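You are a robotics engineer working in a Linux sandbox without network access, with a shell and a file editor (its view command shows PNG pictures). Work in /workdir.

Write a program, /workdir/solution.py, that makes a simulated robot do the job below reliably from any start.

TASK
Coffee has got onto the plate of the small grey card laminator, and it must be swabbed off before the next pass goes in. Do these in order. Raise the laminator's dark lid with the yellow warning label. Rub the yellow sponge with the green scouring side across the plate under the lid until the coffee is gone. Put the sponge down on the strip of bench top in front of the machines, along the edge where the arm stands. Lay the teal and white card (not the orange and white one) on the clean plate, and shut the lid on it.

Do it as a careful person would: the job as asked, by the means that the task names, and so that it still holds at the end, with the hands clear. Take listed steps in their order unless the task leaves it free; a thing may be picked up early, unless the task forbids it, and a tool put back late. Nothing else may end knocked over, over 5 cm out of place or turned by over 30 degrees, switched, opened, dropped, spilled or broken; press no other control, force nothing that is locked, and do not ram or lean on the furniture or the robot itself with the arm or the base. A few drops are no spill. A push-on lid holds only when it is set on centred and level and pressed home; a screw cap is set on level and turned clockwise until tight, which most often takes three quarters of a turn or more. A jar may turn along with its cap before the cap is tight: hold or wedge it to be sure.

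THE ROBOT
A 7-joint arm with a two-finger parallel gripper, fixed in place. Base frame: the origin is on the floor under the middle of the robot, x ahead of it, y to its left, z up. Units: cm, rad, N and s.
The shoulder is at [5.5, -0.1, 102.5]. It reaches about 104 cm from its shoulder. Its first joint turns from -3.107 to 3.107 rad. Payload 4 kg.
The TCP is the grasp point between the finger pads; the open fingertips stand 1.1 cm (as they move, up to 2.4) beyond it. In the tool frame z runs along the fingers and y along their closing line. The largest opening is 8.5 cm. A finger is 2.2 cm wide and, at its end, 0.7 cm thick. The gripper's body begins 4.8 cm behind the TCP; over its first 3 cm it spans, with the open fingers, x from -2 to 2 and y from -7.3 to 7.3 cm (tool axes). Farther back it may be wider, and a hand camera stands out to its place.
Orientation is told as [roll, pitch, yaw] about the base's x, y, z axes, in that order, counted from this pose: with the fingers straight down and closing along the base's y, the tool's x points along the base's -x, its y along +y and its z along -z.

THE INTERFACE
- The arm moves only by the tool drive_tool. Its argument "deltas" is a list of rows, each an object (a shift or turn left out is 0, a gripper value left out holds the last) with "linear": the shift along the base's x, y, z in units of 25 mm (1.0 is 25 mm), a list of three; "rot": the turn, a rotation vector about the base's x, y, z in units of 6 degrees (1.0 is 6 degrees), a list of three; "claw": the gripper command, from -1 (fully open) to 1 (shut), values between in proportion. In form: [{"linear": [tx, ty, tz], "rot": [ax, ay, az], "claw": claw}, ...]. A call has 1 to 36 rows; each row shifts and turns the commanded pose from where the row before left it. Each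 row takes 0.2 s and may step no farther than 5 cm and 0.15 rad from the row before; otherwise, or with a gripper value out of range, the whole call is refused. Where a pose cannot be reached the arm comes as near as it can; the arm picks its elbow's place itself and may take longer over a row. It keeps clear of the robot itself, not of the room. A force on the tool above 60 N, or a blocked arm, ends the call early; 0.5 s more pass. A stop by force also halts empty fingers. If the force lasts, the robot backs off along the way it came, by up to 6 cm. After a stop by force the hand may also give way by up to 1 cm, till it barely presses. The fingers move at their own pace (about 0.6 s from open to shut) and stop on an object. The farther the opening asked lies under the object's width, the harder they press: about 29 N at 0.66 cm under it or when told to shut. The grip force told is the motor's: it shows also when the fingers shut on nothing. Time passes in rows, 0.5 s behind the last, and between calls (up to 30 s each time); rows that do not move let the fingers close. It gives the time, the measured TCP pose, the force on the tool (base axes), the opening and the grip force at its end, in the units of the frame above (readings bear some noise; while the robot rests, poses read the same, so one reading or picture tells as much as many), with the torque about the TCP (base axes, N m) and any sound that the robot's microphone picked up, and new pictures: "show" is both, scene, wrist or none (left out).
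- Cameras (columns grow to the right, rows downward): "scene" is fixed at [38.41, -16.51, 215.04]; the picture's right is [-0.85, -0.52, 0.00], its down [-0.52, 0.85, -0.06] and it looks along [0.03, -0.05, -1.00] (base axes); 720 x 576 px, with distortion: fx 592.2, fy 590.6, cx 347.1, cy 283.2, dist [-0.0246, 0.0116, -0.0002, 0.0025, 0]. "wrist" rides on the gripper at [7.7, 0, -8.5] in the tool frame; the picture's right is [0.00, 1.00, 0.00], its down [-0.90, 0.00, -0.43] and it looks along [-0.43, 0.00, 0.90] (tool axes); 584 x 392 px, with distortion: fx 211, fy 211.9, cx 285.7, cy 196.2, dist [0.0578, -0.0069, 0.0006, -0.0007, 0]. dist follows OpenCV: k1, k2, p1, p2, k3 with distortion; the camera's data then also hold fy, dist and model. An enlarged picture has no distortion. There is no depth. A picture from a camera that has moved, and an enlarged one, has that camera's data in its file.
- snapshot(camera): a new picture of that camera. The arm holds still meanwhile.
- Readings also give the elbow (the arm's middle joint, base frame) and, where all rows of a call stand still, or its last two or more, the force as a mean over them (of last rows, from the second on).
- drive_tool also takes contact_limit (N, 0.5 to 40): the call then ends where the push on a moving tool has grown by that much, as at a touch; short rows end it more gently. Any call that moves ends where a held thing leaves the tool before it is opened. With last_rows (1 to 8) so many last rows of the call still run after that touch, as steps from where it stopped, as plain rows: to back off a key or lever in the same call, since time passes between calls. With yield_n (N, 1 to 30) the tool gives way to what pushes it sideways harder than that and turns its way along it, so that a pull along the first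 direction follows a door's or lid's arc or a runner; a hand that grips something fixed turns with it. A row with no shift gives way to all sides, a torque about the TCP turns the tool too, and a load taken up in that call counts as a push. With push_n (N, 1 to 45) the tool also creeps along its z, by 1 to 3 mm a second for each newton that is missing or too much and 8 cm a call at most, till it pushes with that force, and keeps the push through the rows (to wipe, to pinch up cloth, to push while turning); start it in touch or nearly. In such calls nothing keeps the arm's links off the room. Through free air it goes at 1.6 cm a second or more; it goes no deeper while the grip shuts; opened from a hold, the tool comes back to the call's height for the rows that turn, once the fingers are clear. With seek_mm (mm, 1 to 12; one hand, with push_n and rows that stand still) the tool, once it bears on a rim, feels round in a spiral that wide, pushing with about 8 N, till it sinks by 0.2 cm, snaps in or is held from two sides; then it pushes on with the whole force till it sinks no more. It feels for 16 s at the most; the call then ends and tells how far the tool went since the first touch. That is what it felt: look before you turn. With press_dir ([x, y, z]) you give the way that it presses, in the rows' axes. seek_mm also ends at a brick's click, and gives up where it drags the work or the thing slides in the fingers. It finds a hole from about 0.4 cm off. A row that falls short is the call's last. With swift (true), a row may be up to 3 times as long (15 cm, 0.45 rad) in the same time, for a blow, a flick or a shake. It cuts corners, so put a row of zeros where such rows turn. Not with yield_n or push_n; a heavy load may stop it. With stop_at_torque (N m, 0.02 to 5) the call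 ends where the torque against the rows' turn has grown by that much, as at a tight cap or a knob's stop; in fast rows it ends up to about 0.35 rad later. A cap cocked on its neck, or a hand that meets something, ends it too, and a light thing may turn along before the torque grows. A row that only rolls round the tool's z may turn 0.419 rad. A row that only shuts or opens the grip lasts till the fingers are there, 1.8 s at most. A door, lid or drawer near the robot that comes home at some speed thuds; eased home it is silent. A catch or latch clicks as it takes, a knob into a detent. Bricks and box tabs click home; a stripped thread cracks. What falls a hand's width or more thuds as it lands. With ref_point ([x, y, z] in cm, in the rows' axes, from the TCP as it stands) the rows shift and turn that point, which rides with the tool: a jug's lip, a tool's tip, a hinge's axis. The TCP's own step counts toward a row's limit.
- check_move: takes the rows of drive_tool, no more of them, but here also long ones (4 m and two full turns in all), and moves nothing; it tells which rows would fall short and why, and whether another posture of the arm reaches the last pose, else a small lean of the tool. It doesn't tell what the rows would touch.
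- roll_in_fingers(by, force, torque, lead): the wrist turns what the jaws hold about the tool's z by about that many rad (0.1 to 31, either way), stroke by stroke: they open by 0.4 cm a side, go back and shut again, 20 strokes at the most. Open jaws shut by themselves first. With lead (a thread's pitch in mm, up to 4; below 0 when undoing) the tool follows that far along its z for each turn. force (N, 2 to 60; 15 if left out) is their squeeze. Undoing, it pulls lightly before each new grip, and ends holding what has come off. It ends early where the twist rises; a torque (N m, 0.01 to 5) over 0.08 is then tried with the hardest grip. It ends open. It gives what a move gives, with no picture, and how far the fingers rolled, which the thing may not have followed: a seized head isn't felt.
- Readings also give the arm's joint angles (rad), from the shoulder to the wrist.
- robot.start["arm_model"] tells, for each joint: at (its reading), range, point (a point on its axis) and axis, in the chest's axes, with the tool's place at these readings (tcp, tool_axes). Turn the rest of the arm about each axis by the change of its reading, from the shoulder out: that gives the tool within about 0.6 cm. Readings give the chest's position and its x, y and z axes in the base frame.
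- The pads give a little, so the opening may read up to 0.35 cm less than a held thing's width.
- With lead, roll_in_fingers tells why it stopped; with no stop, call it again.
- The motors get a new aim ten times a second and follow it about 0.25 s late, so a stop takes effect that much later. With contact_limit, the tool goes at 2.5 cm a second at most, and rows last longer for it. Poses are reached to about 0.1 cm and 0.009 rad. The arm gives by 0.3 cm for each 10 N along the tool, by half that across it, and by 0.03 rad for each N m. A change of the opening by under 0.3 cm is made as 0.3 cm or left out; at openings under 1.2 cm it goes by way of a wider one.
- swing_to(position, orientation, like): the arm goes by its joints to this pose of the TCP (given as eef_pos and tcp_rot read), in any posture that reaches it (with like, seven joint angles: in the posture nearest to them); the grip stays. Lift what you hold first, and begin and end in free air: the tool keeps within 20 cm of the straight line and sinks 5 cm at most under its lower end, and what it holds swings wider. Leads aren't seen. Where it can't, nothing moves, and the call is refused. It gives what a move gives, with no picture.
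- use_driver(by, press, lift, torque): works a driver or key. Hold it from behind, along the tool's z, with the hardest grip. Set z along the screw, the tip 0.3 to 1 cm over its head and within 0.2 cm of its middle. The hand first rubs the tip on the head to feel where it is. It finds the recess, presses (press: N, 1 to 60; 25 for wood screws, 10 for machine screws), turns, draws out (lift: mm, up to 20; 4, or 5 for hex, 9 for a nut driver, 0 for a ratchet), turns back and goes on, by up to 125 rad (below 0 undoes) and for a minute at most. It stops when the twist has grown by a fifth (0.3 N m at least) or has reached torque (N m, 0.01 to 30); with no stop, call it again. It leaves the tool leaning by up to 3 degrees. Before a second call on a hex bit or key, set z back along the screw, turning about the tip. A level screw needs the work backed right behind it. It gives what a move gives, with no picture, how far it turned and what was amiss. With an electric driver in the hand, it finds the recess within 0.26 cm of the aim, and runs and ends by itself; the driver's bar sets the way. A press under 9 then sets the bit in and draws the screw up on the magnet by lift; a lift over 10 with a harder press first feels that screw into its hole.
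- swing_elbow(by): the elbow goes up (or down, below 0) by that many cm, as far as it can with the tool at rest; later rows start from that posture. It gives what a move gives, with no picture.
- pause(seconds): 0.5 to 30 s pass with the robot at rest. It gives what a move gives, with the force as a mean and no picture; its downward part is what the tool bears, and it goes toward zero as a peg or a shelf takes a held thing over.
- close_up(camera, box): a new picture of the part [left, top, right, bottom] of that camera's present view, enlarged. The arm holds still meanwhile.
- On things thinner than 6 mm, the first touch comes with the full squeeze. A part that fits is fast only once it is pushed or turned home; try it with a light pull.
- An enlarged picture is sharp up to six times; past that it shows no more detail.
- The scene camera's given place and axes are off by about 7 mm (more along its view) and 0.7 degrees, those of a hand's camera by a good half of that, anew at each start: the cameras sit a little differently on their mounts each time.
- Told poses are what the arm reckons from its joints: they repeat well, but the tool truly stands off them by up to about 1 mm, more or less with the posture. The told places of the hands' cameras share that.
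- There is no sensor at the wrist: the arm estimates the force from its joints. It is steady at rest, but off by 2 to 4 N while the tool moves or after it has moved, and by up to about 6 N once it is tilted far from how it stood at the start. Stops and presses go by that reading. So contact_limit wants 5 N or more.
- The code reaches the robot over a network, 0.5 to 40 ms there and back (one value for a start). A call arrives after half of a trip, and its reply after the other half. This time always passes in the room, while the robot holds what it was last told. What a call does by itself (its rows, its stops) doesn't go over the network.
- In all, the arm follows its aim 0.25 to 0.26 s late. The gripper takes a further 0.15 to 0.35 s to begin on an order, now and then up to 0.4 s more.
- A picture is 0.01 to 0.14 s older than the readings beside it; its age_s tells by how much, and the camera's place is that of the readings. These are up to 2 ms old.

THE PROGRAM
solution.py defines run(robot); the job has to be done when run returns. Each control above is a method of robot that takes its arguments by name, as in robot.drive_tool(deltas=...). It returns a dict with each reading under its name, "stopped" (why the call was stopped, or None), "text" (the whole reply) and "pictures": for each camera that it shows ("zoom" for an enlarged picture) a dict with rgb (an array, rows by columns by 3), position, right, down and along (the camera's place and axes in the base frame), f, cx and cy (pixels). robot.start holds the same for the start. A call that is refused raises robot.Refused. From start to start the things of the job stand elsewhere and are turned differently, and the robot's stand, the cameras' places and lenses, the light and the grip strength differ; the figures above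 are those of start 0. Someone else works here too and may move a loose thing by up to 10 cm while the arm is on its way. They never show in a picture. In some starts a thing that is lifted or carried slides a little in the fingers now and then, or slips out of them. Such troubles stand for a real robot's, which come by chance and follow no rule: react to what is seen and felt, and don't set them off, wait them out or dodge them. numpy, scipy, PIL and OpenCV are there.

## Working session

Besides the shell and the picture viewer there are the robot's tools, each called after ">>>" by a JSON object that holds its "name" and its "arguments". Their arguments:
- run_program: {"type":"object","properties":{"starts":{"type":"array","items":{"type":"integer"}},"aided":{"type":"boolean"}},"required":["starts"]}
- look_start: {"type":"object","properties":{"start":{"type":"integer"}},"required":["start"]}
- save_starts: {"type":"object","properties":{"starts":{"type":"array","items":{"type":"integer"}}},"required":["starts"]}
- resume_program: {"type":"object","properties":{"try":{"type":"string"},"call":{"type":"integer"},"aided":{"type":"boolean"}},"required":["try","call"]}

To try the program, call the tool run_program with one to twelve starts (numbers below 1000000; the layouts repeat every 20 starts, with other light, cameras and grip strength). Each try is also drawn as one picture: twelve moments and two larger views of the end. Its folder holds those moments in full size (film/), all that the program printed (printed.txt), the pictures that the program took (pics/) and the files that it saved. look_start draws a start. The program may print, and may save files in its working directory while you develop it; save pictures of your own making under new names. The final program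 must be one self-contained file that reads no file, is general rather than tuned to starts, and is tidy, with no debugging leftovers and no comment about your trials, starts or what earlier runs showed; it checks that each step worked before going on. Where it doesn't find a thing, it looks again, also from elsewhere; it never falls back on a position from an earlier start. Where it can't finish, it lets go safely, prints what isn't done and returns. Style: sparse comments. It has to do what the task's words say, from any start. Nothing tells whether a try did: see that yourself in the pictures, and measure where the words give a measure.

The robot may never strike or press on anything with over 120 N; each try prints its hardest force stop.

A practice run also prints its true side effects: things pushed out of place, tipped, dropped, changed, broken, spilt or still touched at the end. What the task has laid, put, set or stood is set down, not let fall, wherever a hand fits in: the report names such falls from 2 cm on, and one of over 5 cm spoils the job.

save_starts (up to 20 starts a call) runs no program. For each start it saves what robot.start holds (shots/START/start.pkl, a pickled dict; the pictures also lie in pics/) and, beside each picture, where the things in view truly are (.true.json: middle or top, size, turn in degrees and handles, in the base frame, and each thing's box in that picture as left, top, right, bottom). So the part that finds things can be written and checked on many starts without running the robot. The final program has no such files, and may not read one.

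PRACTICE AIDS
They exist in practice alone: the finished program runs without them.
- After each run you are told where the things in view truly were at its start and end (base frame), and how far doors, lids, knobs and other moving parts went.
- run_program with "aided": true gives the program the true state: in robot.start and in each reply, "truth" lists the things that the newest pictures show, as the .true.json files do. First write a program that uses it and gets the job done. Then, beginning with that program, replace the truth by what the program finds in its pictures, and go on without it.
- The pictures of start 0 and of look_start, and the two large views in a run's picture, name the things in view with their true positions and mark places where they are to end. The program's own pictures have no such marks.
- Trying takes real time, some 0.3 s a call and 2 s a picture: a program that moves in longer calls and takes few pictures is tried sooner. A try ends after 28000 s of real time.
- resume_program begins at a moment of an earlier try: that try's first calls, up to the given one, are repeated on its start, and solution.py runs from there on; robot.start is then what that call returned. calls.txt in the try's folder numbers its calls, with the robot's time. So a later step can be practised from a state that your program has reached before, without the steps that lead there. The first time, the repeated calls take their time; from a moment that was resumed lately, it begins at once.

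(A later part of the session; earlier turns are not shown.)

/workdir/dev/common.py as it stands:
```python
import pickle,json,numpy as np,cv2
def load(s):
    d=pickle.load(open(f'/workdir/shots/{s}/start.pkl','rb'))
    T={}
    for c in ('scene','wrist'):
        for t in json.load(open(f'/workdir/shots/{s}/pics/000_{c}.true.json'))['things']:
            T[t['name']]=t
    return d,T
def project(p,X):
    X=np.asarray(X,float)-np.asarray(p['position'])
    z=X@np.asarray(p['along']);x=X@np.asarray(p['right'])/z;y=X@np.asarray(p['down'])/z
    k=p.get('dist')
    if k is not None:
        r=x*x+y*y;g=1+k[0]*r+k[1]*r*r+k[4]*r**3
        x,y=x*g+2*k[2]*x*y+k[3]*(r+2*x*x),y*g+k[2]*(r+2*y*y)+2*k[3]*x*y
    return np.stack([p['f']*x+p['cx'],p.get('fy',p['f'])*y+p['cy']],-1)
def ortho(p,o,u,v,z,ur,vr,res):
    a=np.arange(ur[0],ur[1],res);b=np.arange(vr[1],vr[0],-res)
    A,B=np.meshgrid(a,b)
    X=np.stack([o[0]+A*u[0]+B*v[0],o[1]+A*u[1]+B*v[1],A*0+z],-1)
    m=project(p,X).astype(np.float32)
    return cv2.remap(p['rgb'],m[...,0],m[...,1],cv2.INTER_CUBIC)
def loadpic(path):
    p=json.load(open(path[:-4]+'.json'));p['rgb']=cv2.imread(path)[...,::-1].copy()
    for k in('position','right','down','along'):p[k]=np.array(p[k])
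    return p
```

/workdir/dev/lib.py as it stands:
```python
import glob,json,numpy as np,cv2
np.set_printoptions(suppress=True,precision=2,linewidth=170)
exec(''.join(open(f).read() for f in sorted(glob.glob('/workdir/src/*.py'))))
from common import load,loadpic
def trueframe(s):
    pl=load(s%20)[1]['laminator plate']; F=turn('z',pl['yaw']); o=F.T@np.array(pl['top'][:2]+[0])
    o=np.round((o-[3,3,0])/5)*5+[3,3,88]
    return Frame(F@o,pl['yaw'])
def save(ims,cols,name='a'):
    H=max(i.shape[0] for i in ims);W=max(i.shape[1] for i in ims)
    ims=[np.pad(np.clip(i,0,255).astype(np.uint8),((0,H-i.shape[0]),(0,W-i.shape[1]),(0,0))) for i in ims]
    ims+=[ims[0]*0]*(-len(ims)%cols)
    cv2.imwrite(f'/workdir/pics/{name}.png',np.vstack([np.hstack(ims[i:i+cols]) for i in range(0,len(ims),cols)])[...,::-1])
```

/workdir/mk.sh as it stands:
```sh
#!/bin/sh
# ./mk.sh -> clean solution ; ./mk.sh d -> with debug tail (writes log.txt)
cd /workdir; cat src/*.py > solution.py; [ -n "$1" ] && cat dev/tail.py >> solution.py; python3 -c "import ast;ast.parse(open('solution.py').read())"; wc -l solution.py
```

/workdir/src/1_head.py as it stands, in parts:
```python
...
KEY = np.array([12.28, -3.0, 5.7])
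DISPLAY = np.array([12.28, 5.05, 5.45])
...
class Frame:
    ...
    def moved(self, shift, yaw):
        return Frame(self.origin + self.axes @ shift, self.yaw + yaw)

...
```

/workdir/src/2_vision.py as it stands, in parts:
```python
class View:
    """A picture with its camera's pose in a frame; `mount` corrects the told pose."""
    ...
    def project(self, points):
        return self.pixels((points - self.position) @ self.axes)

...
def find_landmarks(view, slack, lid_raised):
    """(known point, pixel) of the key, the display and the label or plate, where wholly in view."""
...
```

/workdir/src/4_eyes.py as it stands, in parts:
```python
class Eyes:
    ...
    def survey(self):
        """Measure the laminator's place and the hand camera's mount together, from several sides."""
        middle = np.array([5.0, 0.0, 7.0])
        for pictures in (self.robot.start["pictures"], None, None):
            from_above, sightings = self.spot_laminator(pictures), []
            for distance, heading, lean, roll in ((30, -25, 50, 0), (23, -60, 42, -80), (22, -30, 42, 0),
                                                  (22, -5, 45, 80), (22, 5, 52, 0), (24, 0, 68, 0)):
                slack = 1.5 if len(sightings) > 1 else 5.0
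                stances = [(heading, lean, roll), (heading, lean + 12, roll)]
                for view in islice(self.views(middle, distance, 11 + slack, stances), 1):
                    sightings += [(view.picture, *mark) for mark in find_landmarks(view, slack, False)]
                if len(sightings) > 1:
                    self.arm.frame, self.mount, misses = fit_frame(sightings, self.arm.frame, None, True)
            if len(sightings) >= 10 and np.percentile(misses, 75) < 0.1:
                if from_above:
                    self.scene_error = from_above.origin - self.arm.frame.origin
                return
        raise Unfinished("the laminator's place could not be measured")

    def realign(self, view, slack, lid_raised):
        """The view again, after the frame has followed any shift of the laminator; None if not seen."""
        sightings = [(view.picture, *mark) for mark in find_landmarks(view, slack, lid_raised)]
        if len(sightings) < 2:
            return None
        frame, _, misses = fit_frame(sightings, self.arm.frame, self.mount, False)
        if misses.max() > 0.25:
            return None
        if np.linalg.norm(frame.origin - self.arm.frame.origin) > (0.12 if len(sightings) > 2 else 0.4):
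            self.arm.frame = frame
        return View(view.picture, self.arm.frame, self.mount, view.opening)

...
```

```bash
cd /workdir && cat src/5_job.py; cat dev/t10.py dev/tail.py
```

```text
class Lid:
    """Turns the lid by its tab. The hand turns with it and takes a new hold between strokes."""

    STROKE, LOWEST_HAND, AJAR = 25.0, 15.0, 4.0

    def __init__(self, arm, eyes):
        self.arm, self.eyes, self.angle = arm, eyes, 0.0

    @staticmethod
    def hold(angle, elevation):
        tab = HINGE + turn("x", -angle) @ (0, -TAB_RADIUS, -TAB_DROP)
        return backed((tab, hand(0, 90 - elevation)), fingertip(TAB_WIDTH) - 1.0)

    def felt_angle(self):
        _, y, z = backed(self.arm.pose, 1.0 - fingertip(TAB_WIDTH))[0] - HINGE
        return np.degrees(np.arctan2(z, -y) + np.arctan2(TAB_DROP, TAB_RADIUS))

    def stroke(self, start, end, count=13):
        return [self.hold(angle, self.LOWEST_HAND + angle - min(start, end)) for angle in np.linspace(start, end, count)]

    def has_tab(self):
        return abs(self.arm.opening - TAB_WIDTH) < 0.3 and self.arm.reply["grip_force"] > 4

    def ease_home(self):
        """Lower the held lid, bit by bit at the end; True once it bears, so that the hand lags behind."""
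        def lowering(start, end, step):
            return [self.hold(angle, self.LOWEST_HAND + max(angle, 0)) for angle in np.arange(start, end, -step)]

        moving = self.arm.move(*lowering(self.angle, self.AJAR, 1.0))
        for pose in lowering(min(self.angle, self.AJAR / 2), -self.AJAR, 0.6):
            moving = moving and self.arm.move(pose, step=0.08)
            if moving and self.arm.pose[0][2] > pose[0][2] + 0.3:
                return True
        return False

    def turn_to(self, goal):
        """One attempt; `angle` tells afterwards how far the lid got."""
        arm, count = self.arm, int(abs(goal - self.angle) / self.STROKE) + 1
        stops = np.linspace(self.angle, goal, count + 1)
        plan = [pose for start, end in zip(stops, stops[1:]) for pose in self.stroke(start, end, 3)]
        ready = backed(plan[0], 4)
        clear = shifted(ready, (0, -2, 3))
        arm.grip(FULLY_OPEN)
        if not arm.begin([clear, ready] + plan):
            raise Unfinished("the lid is out of reach")
        whole = arm.move(ready)
        if self.angle == 0 < goal and not self.eyes.realign(self.eyes.look(KEY / 2, 14), 1.5, False):
            arm.move(clear)
            self.eyes.survey()
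            return False
        for end in stops[1:]:
            first, *rest = self.stroke(self.angle, end)
            whole = whole and arm.move(first, step=0.5, limit=10 if end == stops[1] else None)
            if whole:
                arm.grip(TAB_WIDTH - 0.4)
                whole = self.has_tab()
            if not whole:
                break
            whole = (arm.move(*rest) if end > 0 else self.ease_home()) and self.has_tab()
            self.angle = max(self.felt_angle(), 0)
            arm.grip(FULLY_OPEN)
        if not whole:
            arm.grip(FULLY_OPEN)
        arm.move(backed(arm.pose, 4), shifted(backed(arm.pose, 7), (0, -2, 2)))
        arm.obstacles = [HOUSING, LID_RAISED if self.angle > 80 else LID_SHUT if self.angle < 10 else LID_SWEEP]
        return whole

    def lift(self):
        for _ in range(4):
            if self.turn_to(LID_OPEN) and any(self.eyes.plate_views()):
                return
        raise Unfinished("the lid would not come up")

    def seen_angle(self):
        views = self.eyes.views(np.array([4.0, 0.0, 7.0]), 24, 13, [(0, 65), (-30, 55)])
        return next((angle for angle in map(lid_angle, views) if angle is not None), None)

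    def shut(self):
        for _ in range(4):
            bears = self.turn_to(0.0)
            seen = self.seen_angle() if self.angle < 20 else None
            if seen is not None:
                if bears and seen < 2.0:
                    return
                self.angle = max(seen, 0)
            elif self.angle > 80:
                any(self.eyes.plate_views())
        raise Unfinished("the lid would not shut")


class Sponge:
    """Takes the sponge across its width with a leaning hand, which then reaches the plate."""

    RUBBING_LEANS, STEEP_LEANS = (43.0, 37.0), (20.0, 0.0)
    SQUEEZE, CARRY_HEIGHT = 4.4, PLATE_Z + 2.0

    def __init__(self, arm, eyes):
        self.arm, self.eyes = arm, eyes
        self.lean, self.last_seen, self.card, self.was_set_down = None, None, None, False

    def hold(self, foot, heading, lean):
        """The pose that holds the sponge with the middle of its underside at `foot`."""
        axes = hand(heading, lean)
        lowest = axes @ (-HALF_FINGER, 0, fingertip(self.SQUEEZE))
        return foot + (0.9 - lowest[2]) * UP - 0.7 * axes[:, 2] * (1, 1, 0), axes

    def held(self):
        return self.SQUEEZE - 1 < self.arm.opening < SPONGE[1] and self.arm.reply["grip_force"] > 2

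    def find(self):
        sponge = self.eyes.search(find_sponge, self.last_seen)
        if not sponge:
            raise Unfinished("the sponge is not to be seen")
        self.last_seen = sponge.centre
        return sponge

    def descent(self, foot, heading, lean):
        """From the carrying height down to the hold on a sponge that lies at `foot`."""
        grasp = self.hold(foot, heading, lean)
        return [shifted(grasp, max(self.CARRY_HEIGHT - foot[2], 5.0) * UP), grasp]

    def reach_for(self, sponge):
        """Go above the sponge and give the pose to grip it: a steep one, if no leaning hand gets there."""
        foot, bearing = sponge.centre - SPONGE[2] * UP, self.arm.bearing(sponge.centre)
        along = fold(sponge.yaw + 90, bearing)
        headings = [along] + [along - np.sign(along - bearing) * 180] * int(abs(along - bearing) > 60)
        for self.lean, heading in product(self.RUBBING_LEANS + self.STEEP_LEANS, headings):
            route = self.descent(foot, heading, self.lean)
            if self.arm.clearance(route[1], 0.0, FULLY_OPEN) > 0.2 and self.arm.begin(route):
                return route[1]
        raise Unfinished("the sponge is out of reach")

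    def take(self):
        arm, sponge, self.was_set_down = self.arm, None, False
        for _ in range(6):
            arm.grip(FULLY_OPEN)
            before, sponge = sponge, self.find()
            grasp = self.reach_for(sponge)
            view = self.eyes.look(sponge.centre, 60)
            self.card = find_card(view, sponge.centre, 40, 20) or self.card
            again = find_sponge(view, sponge.centre, 16, 16)
            if again:
                self.last_seen = again.centre
            if not (same_place(again, sponge, 0.6) or same_place(before, sponge, 0.3)):
                continue
            if arm.move(shifted(grasp, 3.5 * UP)) and arm.move(grasp, step=0.5, limit=8):
                arm.grip(self.SQUEEZE, corners(sponge, SPONGE[2]))
                if self.held():
                    arm.move(shifted(grasp, (self.CARRY_HEIGHT + SPONGE[2] - sponge.centre[2]) * UP), step=1.5)
                if self.held():
                    return
            self.let_go()
        raise Unfinished("the sponge could not be gripped")

    def let_go(self):
        self.last_seen = self.arm.pose[0] * (1, 1, 0)
        self.arm.grip(FULLY_OPEN)
        self.arm.move(shifted(self.arm.pose, 6 * UP), step=1.5)

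    def lower(self, rest):
        """Come down until the sponge bears, at about the pose `rest`; the height that it bears at."""
        self.arm.move(shifted(rest, -0.55 * UP), step=0.2, limit=6)
        return self.arm.pose[0][2] - rest[0][2]

    def rub(self, press):
        """Go before the plate, rub to and fro across it and come back; False if the sponge was lost."""
        arm = self.arm
        before = self.hold(np.array([0.0, -14.5, self.CARRY_HEIGHT]), 0, self.lean)
        foot = np.array([0.0, -0.5, PLATE_Z])
        rest = self.hold(foot, 0, self.lean)
        if not arm.begin([before, rest]) and self.held():
            raise Unfinished("the plate is out of reach")
        if self.held():
            self.eyes.realign(self.eyes.look(KEY / 2, 16), 11.0, True)
        if self.held() and arm.move(shifted(rest, (0, -2, 2)), step=2.0):
            arm.move(shifted(rest, 2 * UP), step=0.5, limit=8)
            level = self.lower(rest)
            if 0.6 < level or (level > -0.3 and not self.held()):
                # It has crept or come loose in the fingers: take a new hold while the plate bears it.
                arm.grip(SPONGE[1] + 1.5)
                arm.move(rest, step=0.3, limit=8)
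                arm.grip(self.SQUEEZE, corners(Rect(foot + SPONGE[2] * UP, 90, SPONGE[:2], 0), SPONGE[2]))
                level = 0.1
            level -= press
            strokes = [shifted(rest, (x, y, level)) for y in (0, -1, 0) for x in (-3, 3)]
            arm.move(shifted(rest, level * UP), *strokes, shifted(rest, (0, -1, level)), step=0.5, limit=25)
        if self.held():
            arm.move(shifted(rest, (0, -1.5, 2)), before, step=1.5)
        return self.held()

    def swab(self):
        rubs = 0
        for _ in range(9):
            if not self.held():
                self.take()
            if self.lean in self.STEEP_LEANS:
                self.set_down(to_regrip=True)
            elif self.rub(0.1 + 0.05 * rubs):
                rubs += 1
                view = self.eyes.look(KEY / 2, 14)
                if coffee_area(self.eyes.realign(view, 2.0, True) or view) < 0.03:
                    return
            else:
                self.let_go()
        raise Unfinished("coffee is left on the plate")

    def free_places(self):
        """(foot, heading) on the front strip, best first: bare bench, out of the card's way."""
        edge, view = self.eyes.edge, self.eyes.overhead()
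        patch = Patch(view, edge.origin + (-20, 8, 0), 50, 20, 0.25)
        room = room_map(patch, edge, ~patch.bare_bench())
        card = find_card(view, edge.origin + (-10, 8, 0), 40, 15) or self.card
        launch = edge.point(0, 4)
        lane = np.linspace(card.centre if card else launch, launch, 12)
        outline = np.array(list(product((-3.5, 0, 3.5), (-4.5, 0, 4.5), (0,))))
        rated = []
        for x, heading in product(np.arange(-56, 14, 1.5), (0, -30, 30, -60, 60, -90, 90)):
            foot, heading = edge.point(x, STRIP_DEPTH / 2 - 1), heading + edge.yaw
            points = foot + outline @ turn("z", heading).T
            from_lane = np.linalg.norm(points[:, None] - lane, axis=-1).min()
            rating = 3 * min(room(points).min(), 2.5) + 1.5 * min(from_lane, 8.5) - 0.08 * abs(x) - 0.005 * abs(heading)
            rated.append((rating, foot, heading))
        rated.sort(key=lambda place: -place[0])
        rated[:20] = sorted(rated[:20], key=lambda place:
                            -place[0] - self.arm.can_follow(self.descent(*place[1:], self.lean)))
        return [place[1:] for place in rated]

    def set_down(self, to_regrip=False):
        arm = self.arm
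        for foot, heading in self.free_places():
            if to_regrip and not arm.postures_for(self.descent(foot, heading, self.RUBBING_LEANS[0])):
                continue
            above, rest = self.descent(foot, heading, self.lean)
            if arm.begin([above, rest]) or not self.held():
                self.was_set_down = self.held() and arm.move(shifted(rest, 2 * UP), step=1.5) and self.held()
                if self.was_set_down:
                    self.lower(rest)
                self.let_go()
                return
        raise Unfinished("no place for the sponge is within reach")

    def put_away(self):
        for _ in range(5):
            if self.was_set_down and abs(self.eyes.edge.inset(self.find().centre) - STRIP_DEPTH / 2 + 1) < 2:
                return
            if not self.held():
                self.take()
            self.set_down()
        raise Unfinished("the sponge does not lie on the front strip")


class Card:
    """Slides a corner of the card over the bench's edge, pinches its faces and lays it down."""

    AT_EDGE = 90 - CARD_DIAGONAL

    def __init__(self, arm, eyes):
        self.arm, self.eyes, self.last_seen, self.last_checked = arm, eyes, None, None

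    def still_there(self, card):
        """A glance past the fingers; it is not needed where two full looks have agreed."""
        twice_seen, self.last_checked = same_place(self.last_checked, card, 0.3), card
        patch = Patch(self.eyes.look(card.centre, 9), card.centre, 9, 9, 0.08)
        return twice_seen or same_place(patch.match(card_field(patch), CARD, [card.yaw]), card, 0.5)

    def slide(self, card, stops, heading, lean, opening, offset=np.zeros(3)):
        """Press two fingertips on the card and take it through (centre, turn) stops; False if out of reach."""
        arm = self.arm

        def touching(centre, spin):
            axes = hand(heading + spin, lean)
            contact = (-HALF_FINGER if lean else 0, 0, fingertip(opening))
            return np.append(centre[:2], card.centre[2]) + turn("z", spin) @ offset - axes @ contact, axes

        start, way = touching(card.centre, 0), [touching(*stop) for stop in stops]
        off_the_top = on_laminator(card.centre) * UP
        if (min(arm.clearance(shifted(pose, off_the_top), -1.0, opening) for pose in [start] + way) < 0.4
                or not arm.begin([shifted(start, 6 * UP), start, *way, shifted(way[-1], 6 * UP)])):
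            return False
        arm.grip(opening)
        arm.move(shifted(start, 2.5 * UP))
        if self.still_there(card):
            arm.move(shifted(start, 0.7 * UP))
            arm.move(shifted(start, -0.6 * UP), step=0.1, limit=7)
            level = arm.pose[0][2] - start[0][2]
            if level < 0.6:
                press = (min(level, 0.15) - 0.25) * UP
                arm.move(shifted(start, press))
                arm.move(*[shifted(pose, press) for pose in way], step=0.5, angle=0.06, limit=20)
                self.last_seen = stops[-1][0]
            arm.move(shifted(arm.pose, UP), step=0.3)
        arm.move(shifted(arm.pose, 5 * UP))
        arm.grip(FULLY_OPEN)
        return True

    def free_way(self, card, least_length):
        """Two stops that take the card, clear of other things, to where the hand can pinch it."""
        edge = self.eyes.edge
        middle = (card.centre + edge.point(0, 6)) / 2
        view = next(self.eyes.bench_views(middle, 28, 60), None) or self.eyes.overhead()
        patch = Patch(view, middle, 36, 20, 0.25)
        room = room_map(patch, edge, patch.seen & ~patch.bare_bench() & ~patch.covered_by(card, 0.7))
        rated = []
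        for x in np.arange(-14.0, 9.0, 2.0):
            if not self.arm.postures_for([self.pinch(edge.point(x, 0), edge.yaw)[0]]):
                continue
            goal = edge.point(x, 5)
            for bend in product((0, -5, 5), (0, 5, 10, -4), (0,)):
                via = (card.centre + goal) / 2 + bend
                points = np.vstack([np.linspace(card.centre, via, 10), np.linspace(via, goal, 10),
                                    np.linspace(goal, edge.point(x, 0), 10)])
                if edge.inset(via) > 1.5:
                    crowding = np.sum(np.maximum(CARD_RADIUS + 1.5 - room(points), 0) ** 2)
                    spare = np.linalg.norm([via - card.centre, via - goal], axis=1).sum() - least_length
                    rated.append((crowding + max(0.2 * spare, -spare) + 0.3 * abs(x + 1), via, goal))
        if not rated:
            raise Unfinished("the bench's edge is out of reach")
        return min(rated, key=lambda way: way[0])[1:]

    def line_up(self, card):
        """Bring the card near the edge with its diagonal square to it; it turns best while it travels."""
        edge, bearing = self.eyes.edge, self.arm.bearing(card.centre)
        spin, inset = fold(edge.yaw + self.AT_EDGE - card.yaw), edge.inset(card.centre)
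        via, goal = self.free_way(card, 2 + 0.13 * abs(spin))
        if inset > 0.5 + 3.5 * abs(np.sin(np.radians(card.yaw - edge.yaw))):
            if self.slide(card, [(via, 0.4 * spin), (goal, spin)], fold(card.yaw, bearing - spin / 2), 0, 6.3):
                return
        for heading, lean, inward in ((edge.yaw, 0, 0.7), (edge.yaw, 0, -1.2), (bearing, 20, 0.7),
                                      (bearing, 40, 0.7), (edge.yaw, 40, 0.0)):
            if self.slide(card, [(via, 0), (goal, 0)], heading, lean, 2.0, inward * edge.axes[:, 1]):
                return
        raise Unfinished("the card is out of reach")

    def pinch(self, centre, heading):
        """The level pose on the overhanging corner, and how far the far corner lies beyond the TCP."""
        edge, axes = self.eyes.edge, hand(heading, 90, roll=90)
        askew = np.radians(heading - edge.yaw)
        behind = (edge.inset(centre) + EDGING + 0.7 + HALF_FINGER * abs(np.sin(askew))) / np.cos(askew) + fingertip(0)
        return backed((centre, axes), behind), behind + CARD_RADIUS

    def held(self):
        return 0.02 < self.arm.opening < 0.4 and self.arm.reply["grip_force"] > 4

    def carry(self, card):
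        """Take the card from the edge, set its far corner on the plate and draw the finger from under it."""
        arm = self.arm
        heading = fold(card.yaw - self.AT_EDGE)
        grasp, length = self.pinch(card.centre, heading)

        def holding(corner, toward, slope):
            return backed((np.asarray(corner, float), hand(toward, 90 - slope, roll=90)), length)

        lifted = backed(grasp, -length)[0] + 0.8 * UP
        inward = [holding(lifted, heading, 0), holding(lifted + (0, 3, 0), heading, 20),
                  holding((lifted[0] / 2, -16, PLATE_Z), 0, 40)]
        corner, slope = np.array([CARD[0] / 2, CARD[1] / 2, PLATE_Z]), 30
        near, over, down = (holding(corner + by, -self.AT_EDGE, slope) for by in ((0, -16, 2), 1.5 * UP, 0.15 * UP))
        under = corner * (-1, -1, 1) + 0.9 * UP - down[1] @ (0, 0.7, fingertip(1.4)), down[1]
        free = shifted(under, -2.0 * down[1][:, 2] * (1, 1, 0))
        ready, laying = backed(grasp, 4.5), [near, over, down, under, free]
        if not arm.postures_for(laying):
            raise Unfinished("the plate is out of reach")
        if not arm.begin([shifted(ready, 10 * UP), ready, grasp, *inward]):
            return False
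        if not self.still_there(card):
            return True
        arm.grip(2.2)
        arm.move(ready)
        arm.move(grasp, step=0.4, limit=9)
        arm.grip(0, corners(card, CARD_THICKNESS))
        if not self.held():
            arm.grip(2.2)
            arm.move(ready, shifted(ready, 10 * UP), step=1.0)
        else:
            if (arm.move(inward[0], step=0.3) and arm.move(*inward[1:], step=1.5, angle=0.08)
                    and arm.begin(laying) and self.held() and arm.move(over, step=2.0)):
                arm.move(down, step=0.2, limit=7)
                arm.grip(1.4)
                arm.move(under, free, step=0.3, limit=10)
            elif self.held():
                let_go_safely(arm, self.eyes)
            self.last_seen = backed(arm.pose, -7)[0] * (1, 1, 0)
            arm.move(shifted(arm.pose, (0, -3, 6)))
        arm.grip(FULLY_OPEN)
        return True

    def centre_on_plate(self, card):
        spin = fold(-card.yaw)
        holds = [(card.yaw, 5.0)] * int(-80 < card.yaw < 25) + [(-25 - spin / 2, 2.5)]
        for (heading, opening), lean in product(holds, (45, 55, 65)):
            if self.slide(card, [(PLATE_Z * UP, spin)], heading, lean, opening):
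                return
        raise Unfinished("the card lies askew on the laminator")

    def lay(self):
        lined_up = False
        for _ in range(24):
            card = self.eyes.search(find_card, self.last_seen)
            if not card:
                raise Unfinished("the teal card is not to be seen")
            lined_up = lined_up and np.linalg.norm((card.centre - self.last_seen)[:2]) < 2.5
            self.last_seen, edge = card.centre, self.eyes.edge
            if on_laminator(card.centre):
                reach = abs(card.centre[:2]) + abs(turn("z", card.yaw)[:2, :2]) @ CARD / 2
                if all(reach < np.array(PLATE) / 2 - (0.35, 0.7)):
                    return
                self.centre_on_plate(card)
            elif not lined_up or abs(fold(card.yaw - edge.yaw - self.AT_EDGE)) > 9:
                self.line_up(card)
                lined_up = True
            elif edge.inset(card.centre) > 0.75:
                inward = edge.axes[:, 1]
                goal = card.centre + (0.15 - edge.inset(card.centre)) * inward
                lined_up = self.slide(card, [(goal, 0)], edge.yaw, 0, 2.5, 1.0 * inward)
            else:
                lined_up = self.carry(card)
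        raise Unfinished("the card could not be laid on the plate")


def let_go_safely(arm, eyes):
    """Lower what is held until it bears, open the fingers and back off."""
    if arm.load and eyes.edge.inset(arm.pose[0]) > 0:
        arm.move(shifted(arm.pose, (2 - arm.pose[0][2]) * UP), step=0.3, limit=6)
    arm.grip(min(arm.opening + 2.0, FULLY_OPEN))
    arm.move(backed(arm.pose, 6), step=1.0)


def run(robot):
    arm = Arm(robot)
    eyes = Eyes(robot, arm)
    lid, sponge, card = Lid(arm, eyes), Sponge(arm, eyes), Card(arm, eyes)
    steps = [("find the laminator", eyes.survey),
             ("raise the lid", lid.lift),
             ("find the bench's front edge", eyes.survey_edge),
             ("swab the plate", sponge.swab),
             ("put the sponge down", sponge.put_away),
             ("lay the card on the plate", card.lay),
             ("shut the lid", lid.shut),
             ("see that the sponge still lies in its place", sponge.put_away)]
    for number, (_, step) in enumerate(steps):
        try:
            step()
        except (Unfinished, robot.Refused) as reason:
            print(f"Stopped, as {reason}. Not done: {', '.join(name for name, _ in steps[number:])}.")
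            break
    else:
        print("The job is done.")
    if arm.reply["grip_force"] > 2:
        let_go_safely(arm, eyes)
    if arm.obstacles:
        arm.swing(arm.raised(arm.joints))
from lib import *
import re,sys
for d in sys.argv[1:]:
    d='/workdir/runs/'+d
    s=int(d.split('start')[1]); T=trueframe(s)
    S=[]
    for f in sorted(glob.glob(d+'/pics/*_zoom.png'))[:6]:
        p=loadpic(f); v=View(p,T,np.zeros(6),8.5)
        S+=[(p,*m) for m in find_landmarks(v,2.5,False)]
    F,m,miss=fit_frame(S,T,None,True)
    print(d[-11:],len(S),T.from_base((F.origin,np.eye(3)))[0],round(F.yaw-T.yaw,2),m*[1,1,1,57,57,57]); print('   ',miss*10)
    print('   ',[round(s[0].get('age_s',0),2) for s in S[::3]])


# ---- debug tail
np.set_printoptions(suppress=True, precision=2, linewidth=200)
_run = run
def run(robot):
    import sys, traceback
    log = open("log.txt", "w")
    S = {}
    def P(*a): a[0] and print(*a, file=log, flush=True)
    def tru(name):
        for t in S['arm'].reply.get('truth') or []:
            if t['name'] == name: return t
    def tpos(name):
        t = tru(name)
        if not t: return ''
        f = S['arm'].frame
        return f"{f.from_base((np.array(t.get('centre') or t['top']), np.eye(3)))[0]} {fold(t['yaw'] - f.yaw) if 'yaw' in t else 0:.1f} t{t.get('tilt', t.get('top_z', ''))}"
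    def wrap(cls, name, fmt):
        old = getattr(cls, name)
        def new(self, *a, **k):
            r = old(self, *a, **k)
            if isinstance(self, Arm): S['arm'] = self
            P(fmt(self, a, k, r, sys._getframe(1).f_code.co_name)); return r
        setattr(cls, name, new)
    def st(a, who):
        l = a.reply
        x = tpos('archive pass') if who in ('slide', 'carry') else tpos('sponge') if who in ('take', 'rub', 'lower', 'swab', 'set_down', 'let_go', 'begin') else (tru('card laminator hot lid') or {}).get('now', '') if who in ('turn_to', 'ease_home') else ''
        return f"t{l['time']:.0f} {a.pose[0]} e{a.pose[0] - a.frame.from_base(a.aim)[0]} F{np.round(a.frame.axes.T @ l['contact_force'], 1)} w{l['width']}/{l['grip_force']} | {x} {(l['stopped'] or '').replace('the force on the tool changed by as much as was asked','touch')[:100]} {l.get('sound', '')}" + (f" q{a.joints}" if abs(a.joints[2]) > 0.9 or abs(a.joints[5]) < 0.15 else '') + ''.join(' TEXT ' + x for x in l['text'].split(chr(10)) if 'short' in x or 'reach' in x or 'hear' in x or 'sound' in x)
    wrap(Arm, 'move', lambda s, a, k, r, w: f"{w}.move {'' if r else 'STOP '}" + st(s, w))
    wrap(Arm, 'grip', lambda s, a, k, r, w: f"{w}.grip{a[0]:.1f} " + st(s, w))
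    wrap(Arm, 'swing', lambda s, a, k, r, w: f" swing {r} {s.pose[0]} q{s.joints} dq{abs(s.joints - a[0]).max():.2f} {s.reply['stopped'] or ''}")
    wrap(Arm, 'swing_directly', lambda s, a, k, r, w: f"  via {s.pose[0]}{' LOAD' if s.load else ''}" if r and (len(a) < 2 or a[1] is None) else '')
    wrap(Eyes, 'survey', lambda s, a, k, r, w: f"SURVEY {s.arm.frame.origin} {s.arm.frame.yaw:.2f} mount {s.mount * [1, 1, 1, 57, 57, 57]} scene {s.scene_error} | {tpos('laminator plate')}")
    wrap(Eyes, 'realign', lambda s, a, k, r, w: f" realign {bool(r)} {s.arm.frame.origin} {s.arm.frame.yaw:.2f} | {tpos('laminator plate')}")
    wrap(Eyes, 'note_edge', lambda s, a, k, r, w: f" edge {r} " + (f"{s.edge.origin} {s.edge.yaw:.2f}" if r else ''))
    wrap(Eyes, 'search', lambda s, a, k, r, w: f"SEARCH {a[0].__name__} " + (f"{r.centre} {r.yaw:.1f} s{r.score:.2f}" if r else 'None') + ' | ' + tpos('sponge' if 'sponge' in a[0].__name__ else 'archive pass'))
    class Spy:
        def __getattr__(self, n): return getattr(real, n)
        def swing_to(self, **k):
            try: return real.swing_to(**k)
            except real.Refused as e:
                P(' REFUSED', str(e)[:300], np.round(k['like'], 2)); raise
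    real, robot = robot, Spy()
    g = globals()
    def gw(name, fmt):
        old = g[name]
        def new(*a, **k):
            r = old(*a, **k); P(fmt(a, r)); return r
        new.__name__ = name; g[name] = new
    gw('lid_angle', lambda a, r: f'LID {r}')
    gw('coffee_area', lambda a, r: f"COFFEE {r:.3f}")
    gw('same_place', lambda a, r: f" same {r} " + (f"{a[0].centre - a[1].centre} {fold(a[0].yaw - a[1].yaw):.1f} s{a[0].score:.2f}" if a[0] else 'None'))
    try: _run(robot)
    except Exception: P(traceback.format_exc()); print(traceback.format_exc()[-600:])
```

```bash
cd /workdir/dev && cat lib.py && ls ../runs | tr '\n' ' ' && python3 t10.py $(ls ../runs | grep -E '^(020|024)_start')
```

```text
import glob,json,numpy as np,cv2
np.set_printoptions(suppress=True,precision=2,linewidth=170)
exec(''.join(open(f).read() for f in sorted(glob.glob('/workdir/src/*.py'))))
from common import load,loadpic
def trueframe(s):
    pl=load(s%20)[1]['laminator plate']; F=turn('z',pl['yaw']); o=F.T@np.array(pl['top'][:2]+[0])
    o=np.round((o-[3,3,0])/5)*5+[3,3,88]
    return Frame(F@o,pl['yaw'])
def save(ims,cols,name='a'):
    H=max(i.shape[0] for i in ims);W=max(i.shape[1] for i in ims)
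    ims=[np.pad(np.clip(i,0,255).astype(np.uint8),((0,H-i.shape[0]),(0,W-i.shape[1]),(0,0))) for i in ims]
    ims+=[ims[0]*0]*(-len(ims)%cols)
    cv2.imwrite(f'/workdir/pics/{name}.png',np.vstack([np.hstack(ims[i:i+cols]) for i in range(0,len(ims),cols)])[...,::-1])
002_start6 003_start6 003_start9 004_start6 005_start15 006_start15 007_start11 007_start12 007_start14 007_start8 008_start0 009_start0 010_start0 011_start0 012_start0 013_start1 013_start13 013_start19 013_start2 013_start3 013_start4 014_start1 014_start2 015_start1 016_start1 016_start10 016_start11 016_start5 016_start6 016_start7 016_start8 016_start9 017_start12 017_start14 017_start15 017_start16 017_start17 017_start18 018_start12 018_start13 018_start19 018_start2 018_start3 018_start4 019_start12 019_start14 019_start17 019_start4 020_start20 020_start21 020_start25 020_start26 020_start27 020_start32 021_start14 021_start4 021_start7 021_start8 022_start7 022_start8 023_start7 023_start8 024_start102 024_start109 024_start110 024_start111 024_start115 024_start116 024_start118 024_start119 020_start20 15 [-0.08  0.01 -0.02] -0.14 [ 0.28  0.35 -0.35 -0.63  0.7   0.08]
    [0.43 0.15 0.07 0.34 0.36 0.05 0.13 0.33 0.17 0.19 0.1  0.15 0.12 0.12 0.39]
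    [0.04, 0.04, 0.02, 0.01, 0.02]
020_start21 15 [ 0.07  0.13 -0.01] -0.01 [-0.04  0.1   0.75 -0.09 -0.   -0.29]
    [0.57 0.23 0.37 0.32 0.68 0.21 0.27 0.78 0.34 0.04 0.35 0.03 0.23 0.53 0.43]
    [0.05, 0.05, 0.04, 0.04, 0.04]
020_start25 16 [-0.11 -0.04 -0.  ] 0.05 [ 0.02 -0.38  0.63 -0.09  0.39 -0.02]
    [0.25 0.12 0.27 0.1  0.25 0.04 0.09 0.11 0.09 0.12 0.16 0.18 0.09 0.18 0.21 0.5 ]
    [0.02, 0.04, 0.03, 0.04, 0.03, 0.02]
020_start26 16 [0.   0.05 0.05] -0.25 [ 0.58 -0.23 -0.21 -0.53  0.38  0.46]
    [0.14 0.11 0.17 0.07 0.48 0.06 0.16 0.14 0.18 0.17 0.25 0.17 0.15 0.11 0.12 0.62]
    [0.04, 0.03, 0.03, 0.03, 0.02, 0.04]
020_start27 16 [-0.04  0.12 -0.03] -0.27 [-0.53 -0.3  -0.49  0.03  0.31  0.55]
    [0.62 0.3  0.43 0.38 0.84 0.56 0.51 0.71 0.51 0.04 0.04 0.16 0.26 0.21 0.25 0.06]
    [0.07, 0.07, 0.09, 0.09, 0.08, 0.07]
020_start32 16 [-0.1  -0.02  0.16] -0.27 [ 0.19  0.06 -0.17  0.16 -0.06  0.39]
    [0.11 0.09 0.2  0.79 0.51 0.82 0.29 0.36 0.29 0.04 0.29 0.71 0.49 0.93 1.32 0.43]
    [0.04, 0.03, 0.03, 0.03, 0.04, 0.04]
24_start102 16 [0.01 0.04 0.06] -0.26 [0.18 0.11 0.01 0.03 0.19 0.52]
    [0.42 0.1  0.45 0.2  0.49 0.14 0.02 0.25 0.08 0.07 0.27 0.1  0.07 0.12 0.53 0.11]
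    [0.02, 0.02, 0.03, 0.01, 0.04, 0.03]
24_start109 15 [-0.13 -0.02  0.16] -0.47 [-0.06  0.15  0.2  -0.04 -0.41  0.62]
    [0.16 0.03 0.7  1.95 1.73 1.27 0.8  0.96 0.63 0.24 1.21 0.55 1.99 1.4  0.8 ]
    [0.05, 0.05, 0.02, 0.04, 0.04]
24_start110 16 [0.17 0.1  0.08] -0.31 [ 0.44 -0.26 -0.3  -0.17  0.01  0.03]
    [0.08 0.11 0.22 0.15 0.42 0.03 0.58 0.73 0.44 0.19 0.16 0.2  0.08 0.3  0.2  0.75]
    [0.13, 0.12, 0.1, 0.12, 0.13, 0.12]
24_start111 16 [ 0.01 -0.03  0.02] -0.13 [-0.03  0.08 -0.12 -0.25 -0.07 -0.52]
    [0.13 0.06 0.29 0.24 0.53 0.34 0.1  0.08 0.1  0.17 0.1  0.16 0.34 0.1  0.32 0.5 ]
    [0.03, 0.03, 0.05, 0.05, 0.04, 0.03]
24_start115 16 [ 0.13  0.03 -0.02] -0.16 [-0.12  0.48 -0.13 -0.09  0.36  0.34]
    [0.45 0.12 0.15 0.06 0.61 0.35 0.27 0.08 0.09 0.14 0.14 0.07 0.05 0.16 0.57 0.08]
    [0.02, 0.02, 0.04, 0.03, 0.02, 0.02]
24_start116 16 [-0.04 -0.13  0.18] -0.32 [-0.01  0.15 -0.52  0.16  0.41  0.26]
    [0.21 0.04 0.08 1.42 1.22 1.3  0.71 0.66 0.54 0.06 0.49 1.22 0.93 1.71 1.91 0.78]
    [0.12, 0.12, 0.12, 0.1, 0.1, 0.11]
24_start118 16 [-0.13 -0.14  0.07] -0.14 [ 0.03  0.27 -0.89  0.18 -0.17  0.07]
    [0.24 0.21 0.45 0.12 0.24 0.42 0.44 0.56 0.24 0.1  0.04 0.26 0.06 0.3  0.4  0.4 ]
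    [0.04, 0.05, 0.05, 0.03, 0.05, 0.04]
24_start119 16 [-0.01  0.02  0.01] -0.08 [ 0.2   0.07  0.06 -0.4   0.32  0.02]
    [0.33 0.23 0.06 0.28 0.44 0.1  0.2  0.2  0.24 0.05 0.05 0.41 0.34 0.03 0.28 0.43]
    [0.03, 0.02, 0.03, 0.04, 0.03, 0.04]
```

```bash
cd /workdir/dev && cat > t11.py <<'E'
from lib import *
import sys
for d in sys.argv[1:]:
    d='/workdir/runs/'+d
    s=int(d.split('start')[1]); T=trueframe(s)
    S=[]
    for i,f in enumerate(sorted(glob.glob(d+'/pics/*_zoom.png'))[:6]):
        p=loadpic(f); v=View(p,T,np.zeros(6),8.5)
        S+=[(p,*m,i) for m in find_landmarks(v,2.5,False)]
    def res(x,show=False):
        F=T.moved(x[:3],x[3]); out=[]
        for p,pt,px,i in S:
            v=View(p,F,x[4:10])
            k=0 if pt is KEY else 1 if pt is DISPLAY else 2
            q=pt+(x[10+3*k:13+3*k] if k<2 else 0)
            out.append((v.project(q)-px)*np.linalg.norm(pt-v.position)/p['f'])
        return np.array(out)
    for name,sp in (('plain',1e-5),('free marks',0.5)):
        spread=np.array([20,20,5,30,.3,.3,.4,.006,.006,.006]+[sp]*6)
        x=least_squares(lambda u:np.append(res(u*spread).ravel()/0.03,u),np.zeros(16)).x*spread
        r=res(x)
        print(d[-11:],name,x[:4],x[4:10]*[1,1,1,57,57,57],x[10:],'rms',round(np.sqrt((r**2).mean())*10,2))
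        if name=='plain':
            for i in range(6): print('     ',i,[list(np.round(rr*10,1)) for rr,ss in zip(r,S) if ss[3]==i].__repr__().replace('np.float64',''))
E
python3 t11.py 024_start109 024_start116 020_start32 024_start110; head -12 ../runs/024_start109/log.txt; head -12 ../runs/024_start116/log.txt; head -9 ../runs/024_start110/log.txt
```

```text
24_start109 plain [-0.09 -0.02  0.09 -0.71] [-0.16  0.17  0.37  0.02 -0.17  0.93] [ 0.  0. -0. -0. -0. -0.] rms 0.69
      0 [[(-0.1), (-0.0)], [(-0.2), (-0.0)], [(-0.8), (0.2)]]
      1 [[(1.2), (0.3)], [(0.7), (-0.0)], [(0.7), (-0.5)]]
      2 [[(0.8), (-0.8)], [(0.8), (-1.0)], [(0.2), (-0.6)]]
      3 [[(0.6), (-0.8)]]
      4 [[(-0.6), (0.5)], [(-0.3), (0.7)]]
      5 [[(-1.4), (0.4)], [(-1.0), (0.8)], [(-0.8), (0.9)]]
24_start109 free marks [-0.04 -0.01  0.18 -1.66] [-0.12  0.13  0.62  0.1  -0.47  1.53] [-0.08  0.23 -0.24 -0.22  0.09 -0.11] rms 0.57
24_start116 plain [-0.02 -0.06  0.14 -0.84] [-0.02  0.13 -0.44  0.15  0.36  0.68] [-0.  0. -0.  0. -0. -0.] rms 0.66
      0 [[(0.2), (-0.1)], [(0.2), (-0.1)], [(-0.4), (0.0)]]
      1 [[(1.2), (0.2)], [(0.9), (0.1)], [(1.0), (-0.7)]]
      2 [[(0.3), (-0.7)], [(0.1), (-0.8)], [(-0.2), (-0.6)]]
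      3 [[(0.3), (-0.4)], [(0.6), (-0.4)]]
      4 [[(-0.7), (0.9)], [(-0.0), (1.1)]]
      5 [[(-1.5), (0.2)], [(-1.2), (0.7)], [(-0.7), (0.7)]]
24_start116 free marks [ 0.05 -0.06  0.2  -1.94] [ 0.03  0.03 -0.09  0.14  0.07  1.17] [-0.15  0.27 -0.15 -0.26  0.12 -0.11] rms 0.6
020_start32 plain [-0.09  0.01  0.14 -0.48] [ 0.18  0.04 -0.12  0.17 -0.07  0.56] [-0.  0. -0.  0. -0. -0.] rms 0.39
      0 [[(0.2), (-0.1)], [(0.0), (-0.1)], [(-0.3), (-0.1)]]
      1 [[(0.7), (0.3)], [(0.4), (-0.1)], [(0.7), (-0.4)]]
      2 [[(0.3), (-0.2)], [(0.1), (-0.5)], [(-0.0), (-0.3)]]
      3 [[(0.2), (-0.2)], [(0.2), (-0.3)]]
      4 [[(-0.5), (0.3)], [(-0.2), (0.5)]]
      5 [[(-0.7), (0.2)], [(-0.9), (0.5)], [(-0.3), (0.5)]]
020_start32 free marks [-0.09  0.    0.18 -0.75] [ 0.18  0.07 -0.06  0.26 -0.14  0.78] [-0.    0.09 -0.11 -0.02  0.05 -0.06] rms 0.35
24_start110 plain [ 0.18  0.11  0.07 -0.3 ] [ 0.44 -0.26 -0.28 -0.16  0.    0.04] [-0.  0. -0.  0.  0.  0.] rms 0.25
      0 [[(0.0), (0.0)], [(0.1), (-0.0)], [(-0.2), (-0.0)]]
      1 [[(0.1), (-0.2)], [(-0.4), (-0.2)], [(0.0), (-0.0)]]
      2 [[(-0.1), (0.5)], [(-0.2), (0.6)], [(0.1), (0.4)]]
      3 [[(-0.1), (-0.3)], [(-0.2), (0.1)]]
      4 [[(0.1), (0.2)], [(-0.0), (-0.1)]]
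      5 [[(0.2), (-0.3)], [(0.2), (-0.2)], [(0.4), (-0.6)]]
24_start110 free marks [ 0.24  0.11  0.02 -0.33] [ 0.4  -0.31  0.03 -0.09  0.16 -0.09] [-0.15  0.06  0.09 -0.14 -0.03  0.09] rms 0.21
 swing True [ -2.46 -15.9   18.77] q[-1.42  0.39  0.1   1.67  2.29 -0.34 -2.15] dq0.10 
 swing True [-1.85 -7.99 17.14] q[-1.21  0.62  0.    1.21  0.59  0.76  0.46] dq0.01 
 swing True [ -0.83 -10.08  14.19] q[-1.46  0.56 -0.03  1.43 -0.19  0.42  0.28] dq0.03 
 swing True [ 0.49 -9.43 15.83] q[-1.6   0.64  0.02  1.26 -0.78  0.76 -0.22] dq0.02 
 swing True [  6.11 -12.58  12.14] q[-1.8   0.81 -0.02  1.17 -1.02  0.95  1.62] dq0.02 
 swing True [  5.02 -15.3    9.52] q[-1.86  0.81  0.01  1.54 -1.64  0.97  2.28] dq0.01 
 swing True [ -2.46 -15.93  18.76] q[-1.47  0.39  0.04  1.66 -0.76  0.33  0.92] dq0.04 
 swing True [-1.87 -8.01 17.08] q[-1.18  0.63  0.04  1.21  0.55  0.76  0.48] dq0.04 
 swing True [ -0.72 -10.02  14.25] q[-1.45  0.56 -0.02  1.42 -0.18  0.43  0.26] dq0.03 
 swing True [ 0.55 -9.4  15.85] q[-1.61  0.65  0.01  1.25 -0.77  0.77 -0.21] dq0.01 
 swing True [  6.11 -12.63  12.16] q[-1.81  0.81 -0.02  1.16 -1.    0.96  1.61] dq0.02 
 swing True [  5.01 -15.3    9.54] q[-1.87  0.82  0.01  1.52 -1.61  0.98  2.26] dq0.01 
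 swing True [ -2.4  -15.9   18.81] q[-1.57  0.37 -0.02  1.7  -0.84  0.33  1.04] dq0.02 
 swing True [-1.86 -8.   17.08] q[-1.21  0.64 -0.01  1.2   0.62  0.77  0.43] dq0.02 
  via [ -1.28 -10.75  25.78]
 swing True [ -0.79 -10.04  14.3 ] q[-1.45  0.57 -0.01  1.42 -0.21  0.44  0.29] dq0.01 
 swing True [ 0.47 -9.38 15.86] q[-1.62  0.64 -0.01  1.26 -0.75  0.75 -0.23] dq0.01 
 swing True [  6.07 -12.63  12.12] q[-1.8   0.81 -0.02  1.16 -1.01  0.95  1.61] dq0.02 
 swing True [  4.99 -15.28   9.57] q[-1.87  0.81  0.01  1.54 -1.62  0.96  2.27] dq0.01 
 swing True [ -2.45 -15.89  18.75] q[-1.54  0.37  0.03  1.7  -0.87  0.35  1.05] dq0.03 
 swing True [-1.89 -7.96 17.08] q[-1.18  0.64  0.03  1.21  0.58  0.76  0.45] dq0.03 
  via [ -1.34 -10.74  25.77]
 swing True [-0.77 -9.99 14.25] q[-1.44  0.57  0.01  1.41 -0.2   0.44  0.27] dq0.01 
 swing True [ 0.5  -9.41 15.81] q[-1.61  0.65  0.01  1.25 -0.78  0.77 -0.21] dq0.02 
 swing True [ -2.43 -15.95  18.81] q[-1.15  0.19  0.42  1.97  1.97 -0.35 -1.82] dq0.02 
 swing True [-1.82 -7.97 17.05] q[-1.15  0.49 -0.01  1.47  0.72  0.71  0.26] dq0.01 
  via [ -1.56 -11.07  27.13]
 swing True [ -0.72 -10.03  14.22] q[-1.42  0.41 -0.    1.68 -0.23  0.33  0.29] dq0.01 
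 swing True [ 0.46 -9.38 15.84] q[-1.63  0.5  -0.01  1.51 -0.85  0.68 -0.09] dq0.01 
 swing True [  6.15 -12.62  12.11] q[-1.84  0.67 -0.03  1.45 -1.09  0.91  1.79] dq0.03 
 swing True [  5.05 -15.29   9.55] q[-1.91  0.71  0.01  1.78 -1.68  1.01  2.43] dq0.01 
SURVEY [ 24.69 -71.6   88.08] 224.76 mount [ 0.44 -0.26 -0.29 -0.17  0.03 -0.03] scene [ 1.51  2.26 -0.08] | 
turn_to.grip8.5 t38 [  5.03 -15.29   9.56] e[0.05 0.   0.01] F[-1.3 -3.6  0.1] w8.52/0.1 |   
```

```bash
cd /workdir && for sg in 0.04 0.07 0.12; do sed -i -E "s|scaled = misses\(values\).ravel\(\) / [0-9.]+|scaled = misses(values).ravel() / $sg|" src/2_vision.py; echo sigma $sg; (cd dev; python3 t10.py $(ls ../runs | grep -E '^(020|024)_start') | grep start | cut -c1-48); done
```

```text
sigma 0.04
020_start20 15 [-0.08  0.01 -0.02] -0.11 [ 0.31 
020_start21 15 [ 0.06  0.15 -0.01] -0.12 [-0.05 
020_start25 16 [-0.11 -0.05 -0.  ] 0.05 [ 0.03 -
020_start26 16 [0.   0.04 0.06] -0.14 [ 0.59 -0.
020_start27 16 [-0.05  0.1  -0.03] -0.08 [-0.49 
020_start32 16 [-0.1  -0.02  0.15] -0.25 [ 0.18 
24_start102 16 [0.01 0.03 0.07] -0.15 [0.19 0.11
24_start109 15 [-0.11 -0.06  0.14] -0.34 [-0.09 
24_start110 16 [0.17 0.1  0.07] -0.3 [ 0.44 -0.2
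24_start111 16 [ 0.   -0.02  0.02] -0.22 [-0.03 
24_start115 16 [ 0.13  0.03 -0.02] -0.08 [-0.1  
24_start116 16 [-0.04 -0.12  0.17] -0.4 [ 0.01  
24_start118 16 [-0.12 -0.15  0.07] -0.07 [ 0.02 
24_start119 16 [-0.01  0.01  0.01] -0.05 [ 0.21 
sigma 0.07
020_start20 15 [-0.08  0.02 -0.02] -0.08 [ 0.35 
020_start21 15 [ 0.06  0.16 -0.  ] -0.21 [-0.05 
020_start25 16 [-0.12 -0.06 -0.  ] 0.03 [ 0.06 -
020_start26 16 [-0.01  0.02  0.06] -0.0 [ 0.6  -
020_start27 16 [-0.05  0.08 -0.03] 0.09 [-0.44 -
020_start32 16 [-0.09 -0.02  0.15] -0.16 [ 0.18 
24_start102 16 [0.01 0.02 0.07] -0.01 [0.2  0.1 
24_start109 15 [-0.09 -0.09  0.12] -0.18 [-0.09 
24_start110 16 [0.17 0.1  0.07] -0.29 [ 0.42 -0.
24_start111 16 [ 0.   -0.    0.01] -0.35 [-0.05 
24_start115 16 [ 0.13  0.03 -0.02] 0.0 [-0.06  0
24_start116 16 [-0.03 -0.11  0.15] -0.39 [ 0.05 
24_start118 16 [-0.12 -0.14  0.06] -0.06 [ 0.01 
24_start119 16 [-0.01  0.01  0.01] -0.05 [ 0.23 
sigma 0.12
020_start20 15 [-0.08  0.04 -0.03] -0.05 [ 0.39 
020_start21 15 [0.05 0.16 0.01] -0.29 [-0.05  0.
020_start25 16 [-0.13 -0.07  0.01] 0.03 [ 0.1  -
020_start26 16 [-0.02  0.01  0.06] 0.13 [ 0.6  -
020_start27 16 [-0.05  0.07 -0.04] 0.21 [-0.38 -
020_start32 16 [-0.09 -0.03  0.15] -0.06 [ 0.18 
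24_start102 16 [0.01 0.01 0.07] 0.11 [0.22 0.09 
24_start109 15 [-0.08 -0.12  0.12] -0.01 [-0.09 
24_start110 16 [0.17 0.1  0.08] -0.27 [ 0.39 -0.
24_start111 16 [0.   0.02 0.01] -0.47 [-0.06  0.
24_start115 16 [ 0.14  0.04 -0.02] 0.07 [-0.02  
24_start116 16 [-0.03 -0.1   0.13] -0.32 [ 0.08 
24_start118 16 [-0.11 -0.11  0.05] -0.06 [-0.01 
24_start119 16 [-0.02  0.01  0.01] -0.04 [ 0.24 
```

```bash
cd /workdir && sed -i -E "s|scaled = misses\(values\).ravel\(\) / [0-9.]+|scaled = misses(values).ravel() / 0.07|" src/2_vision.py && sed -i 's/np.percentile(misses, 75) < 0.1:/np.percentile(misses, 75) < 0.35:/; s/if misses.max() > 0.25:/if misses.max() > 0.35:/' src/4_eyes.py && ./mk.sh d
```

```text
1278 solution.py
```

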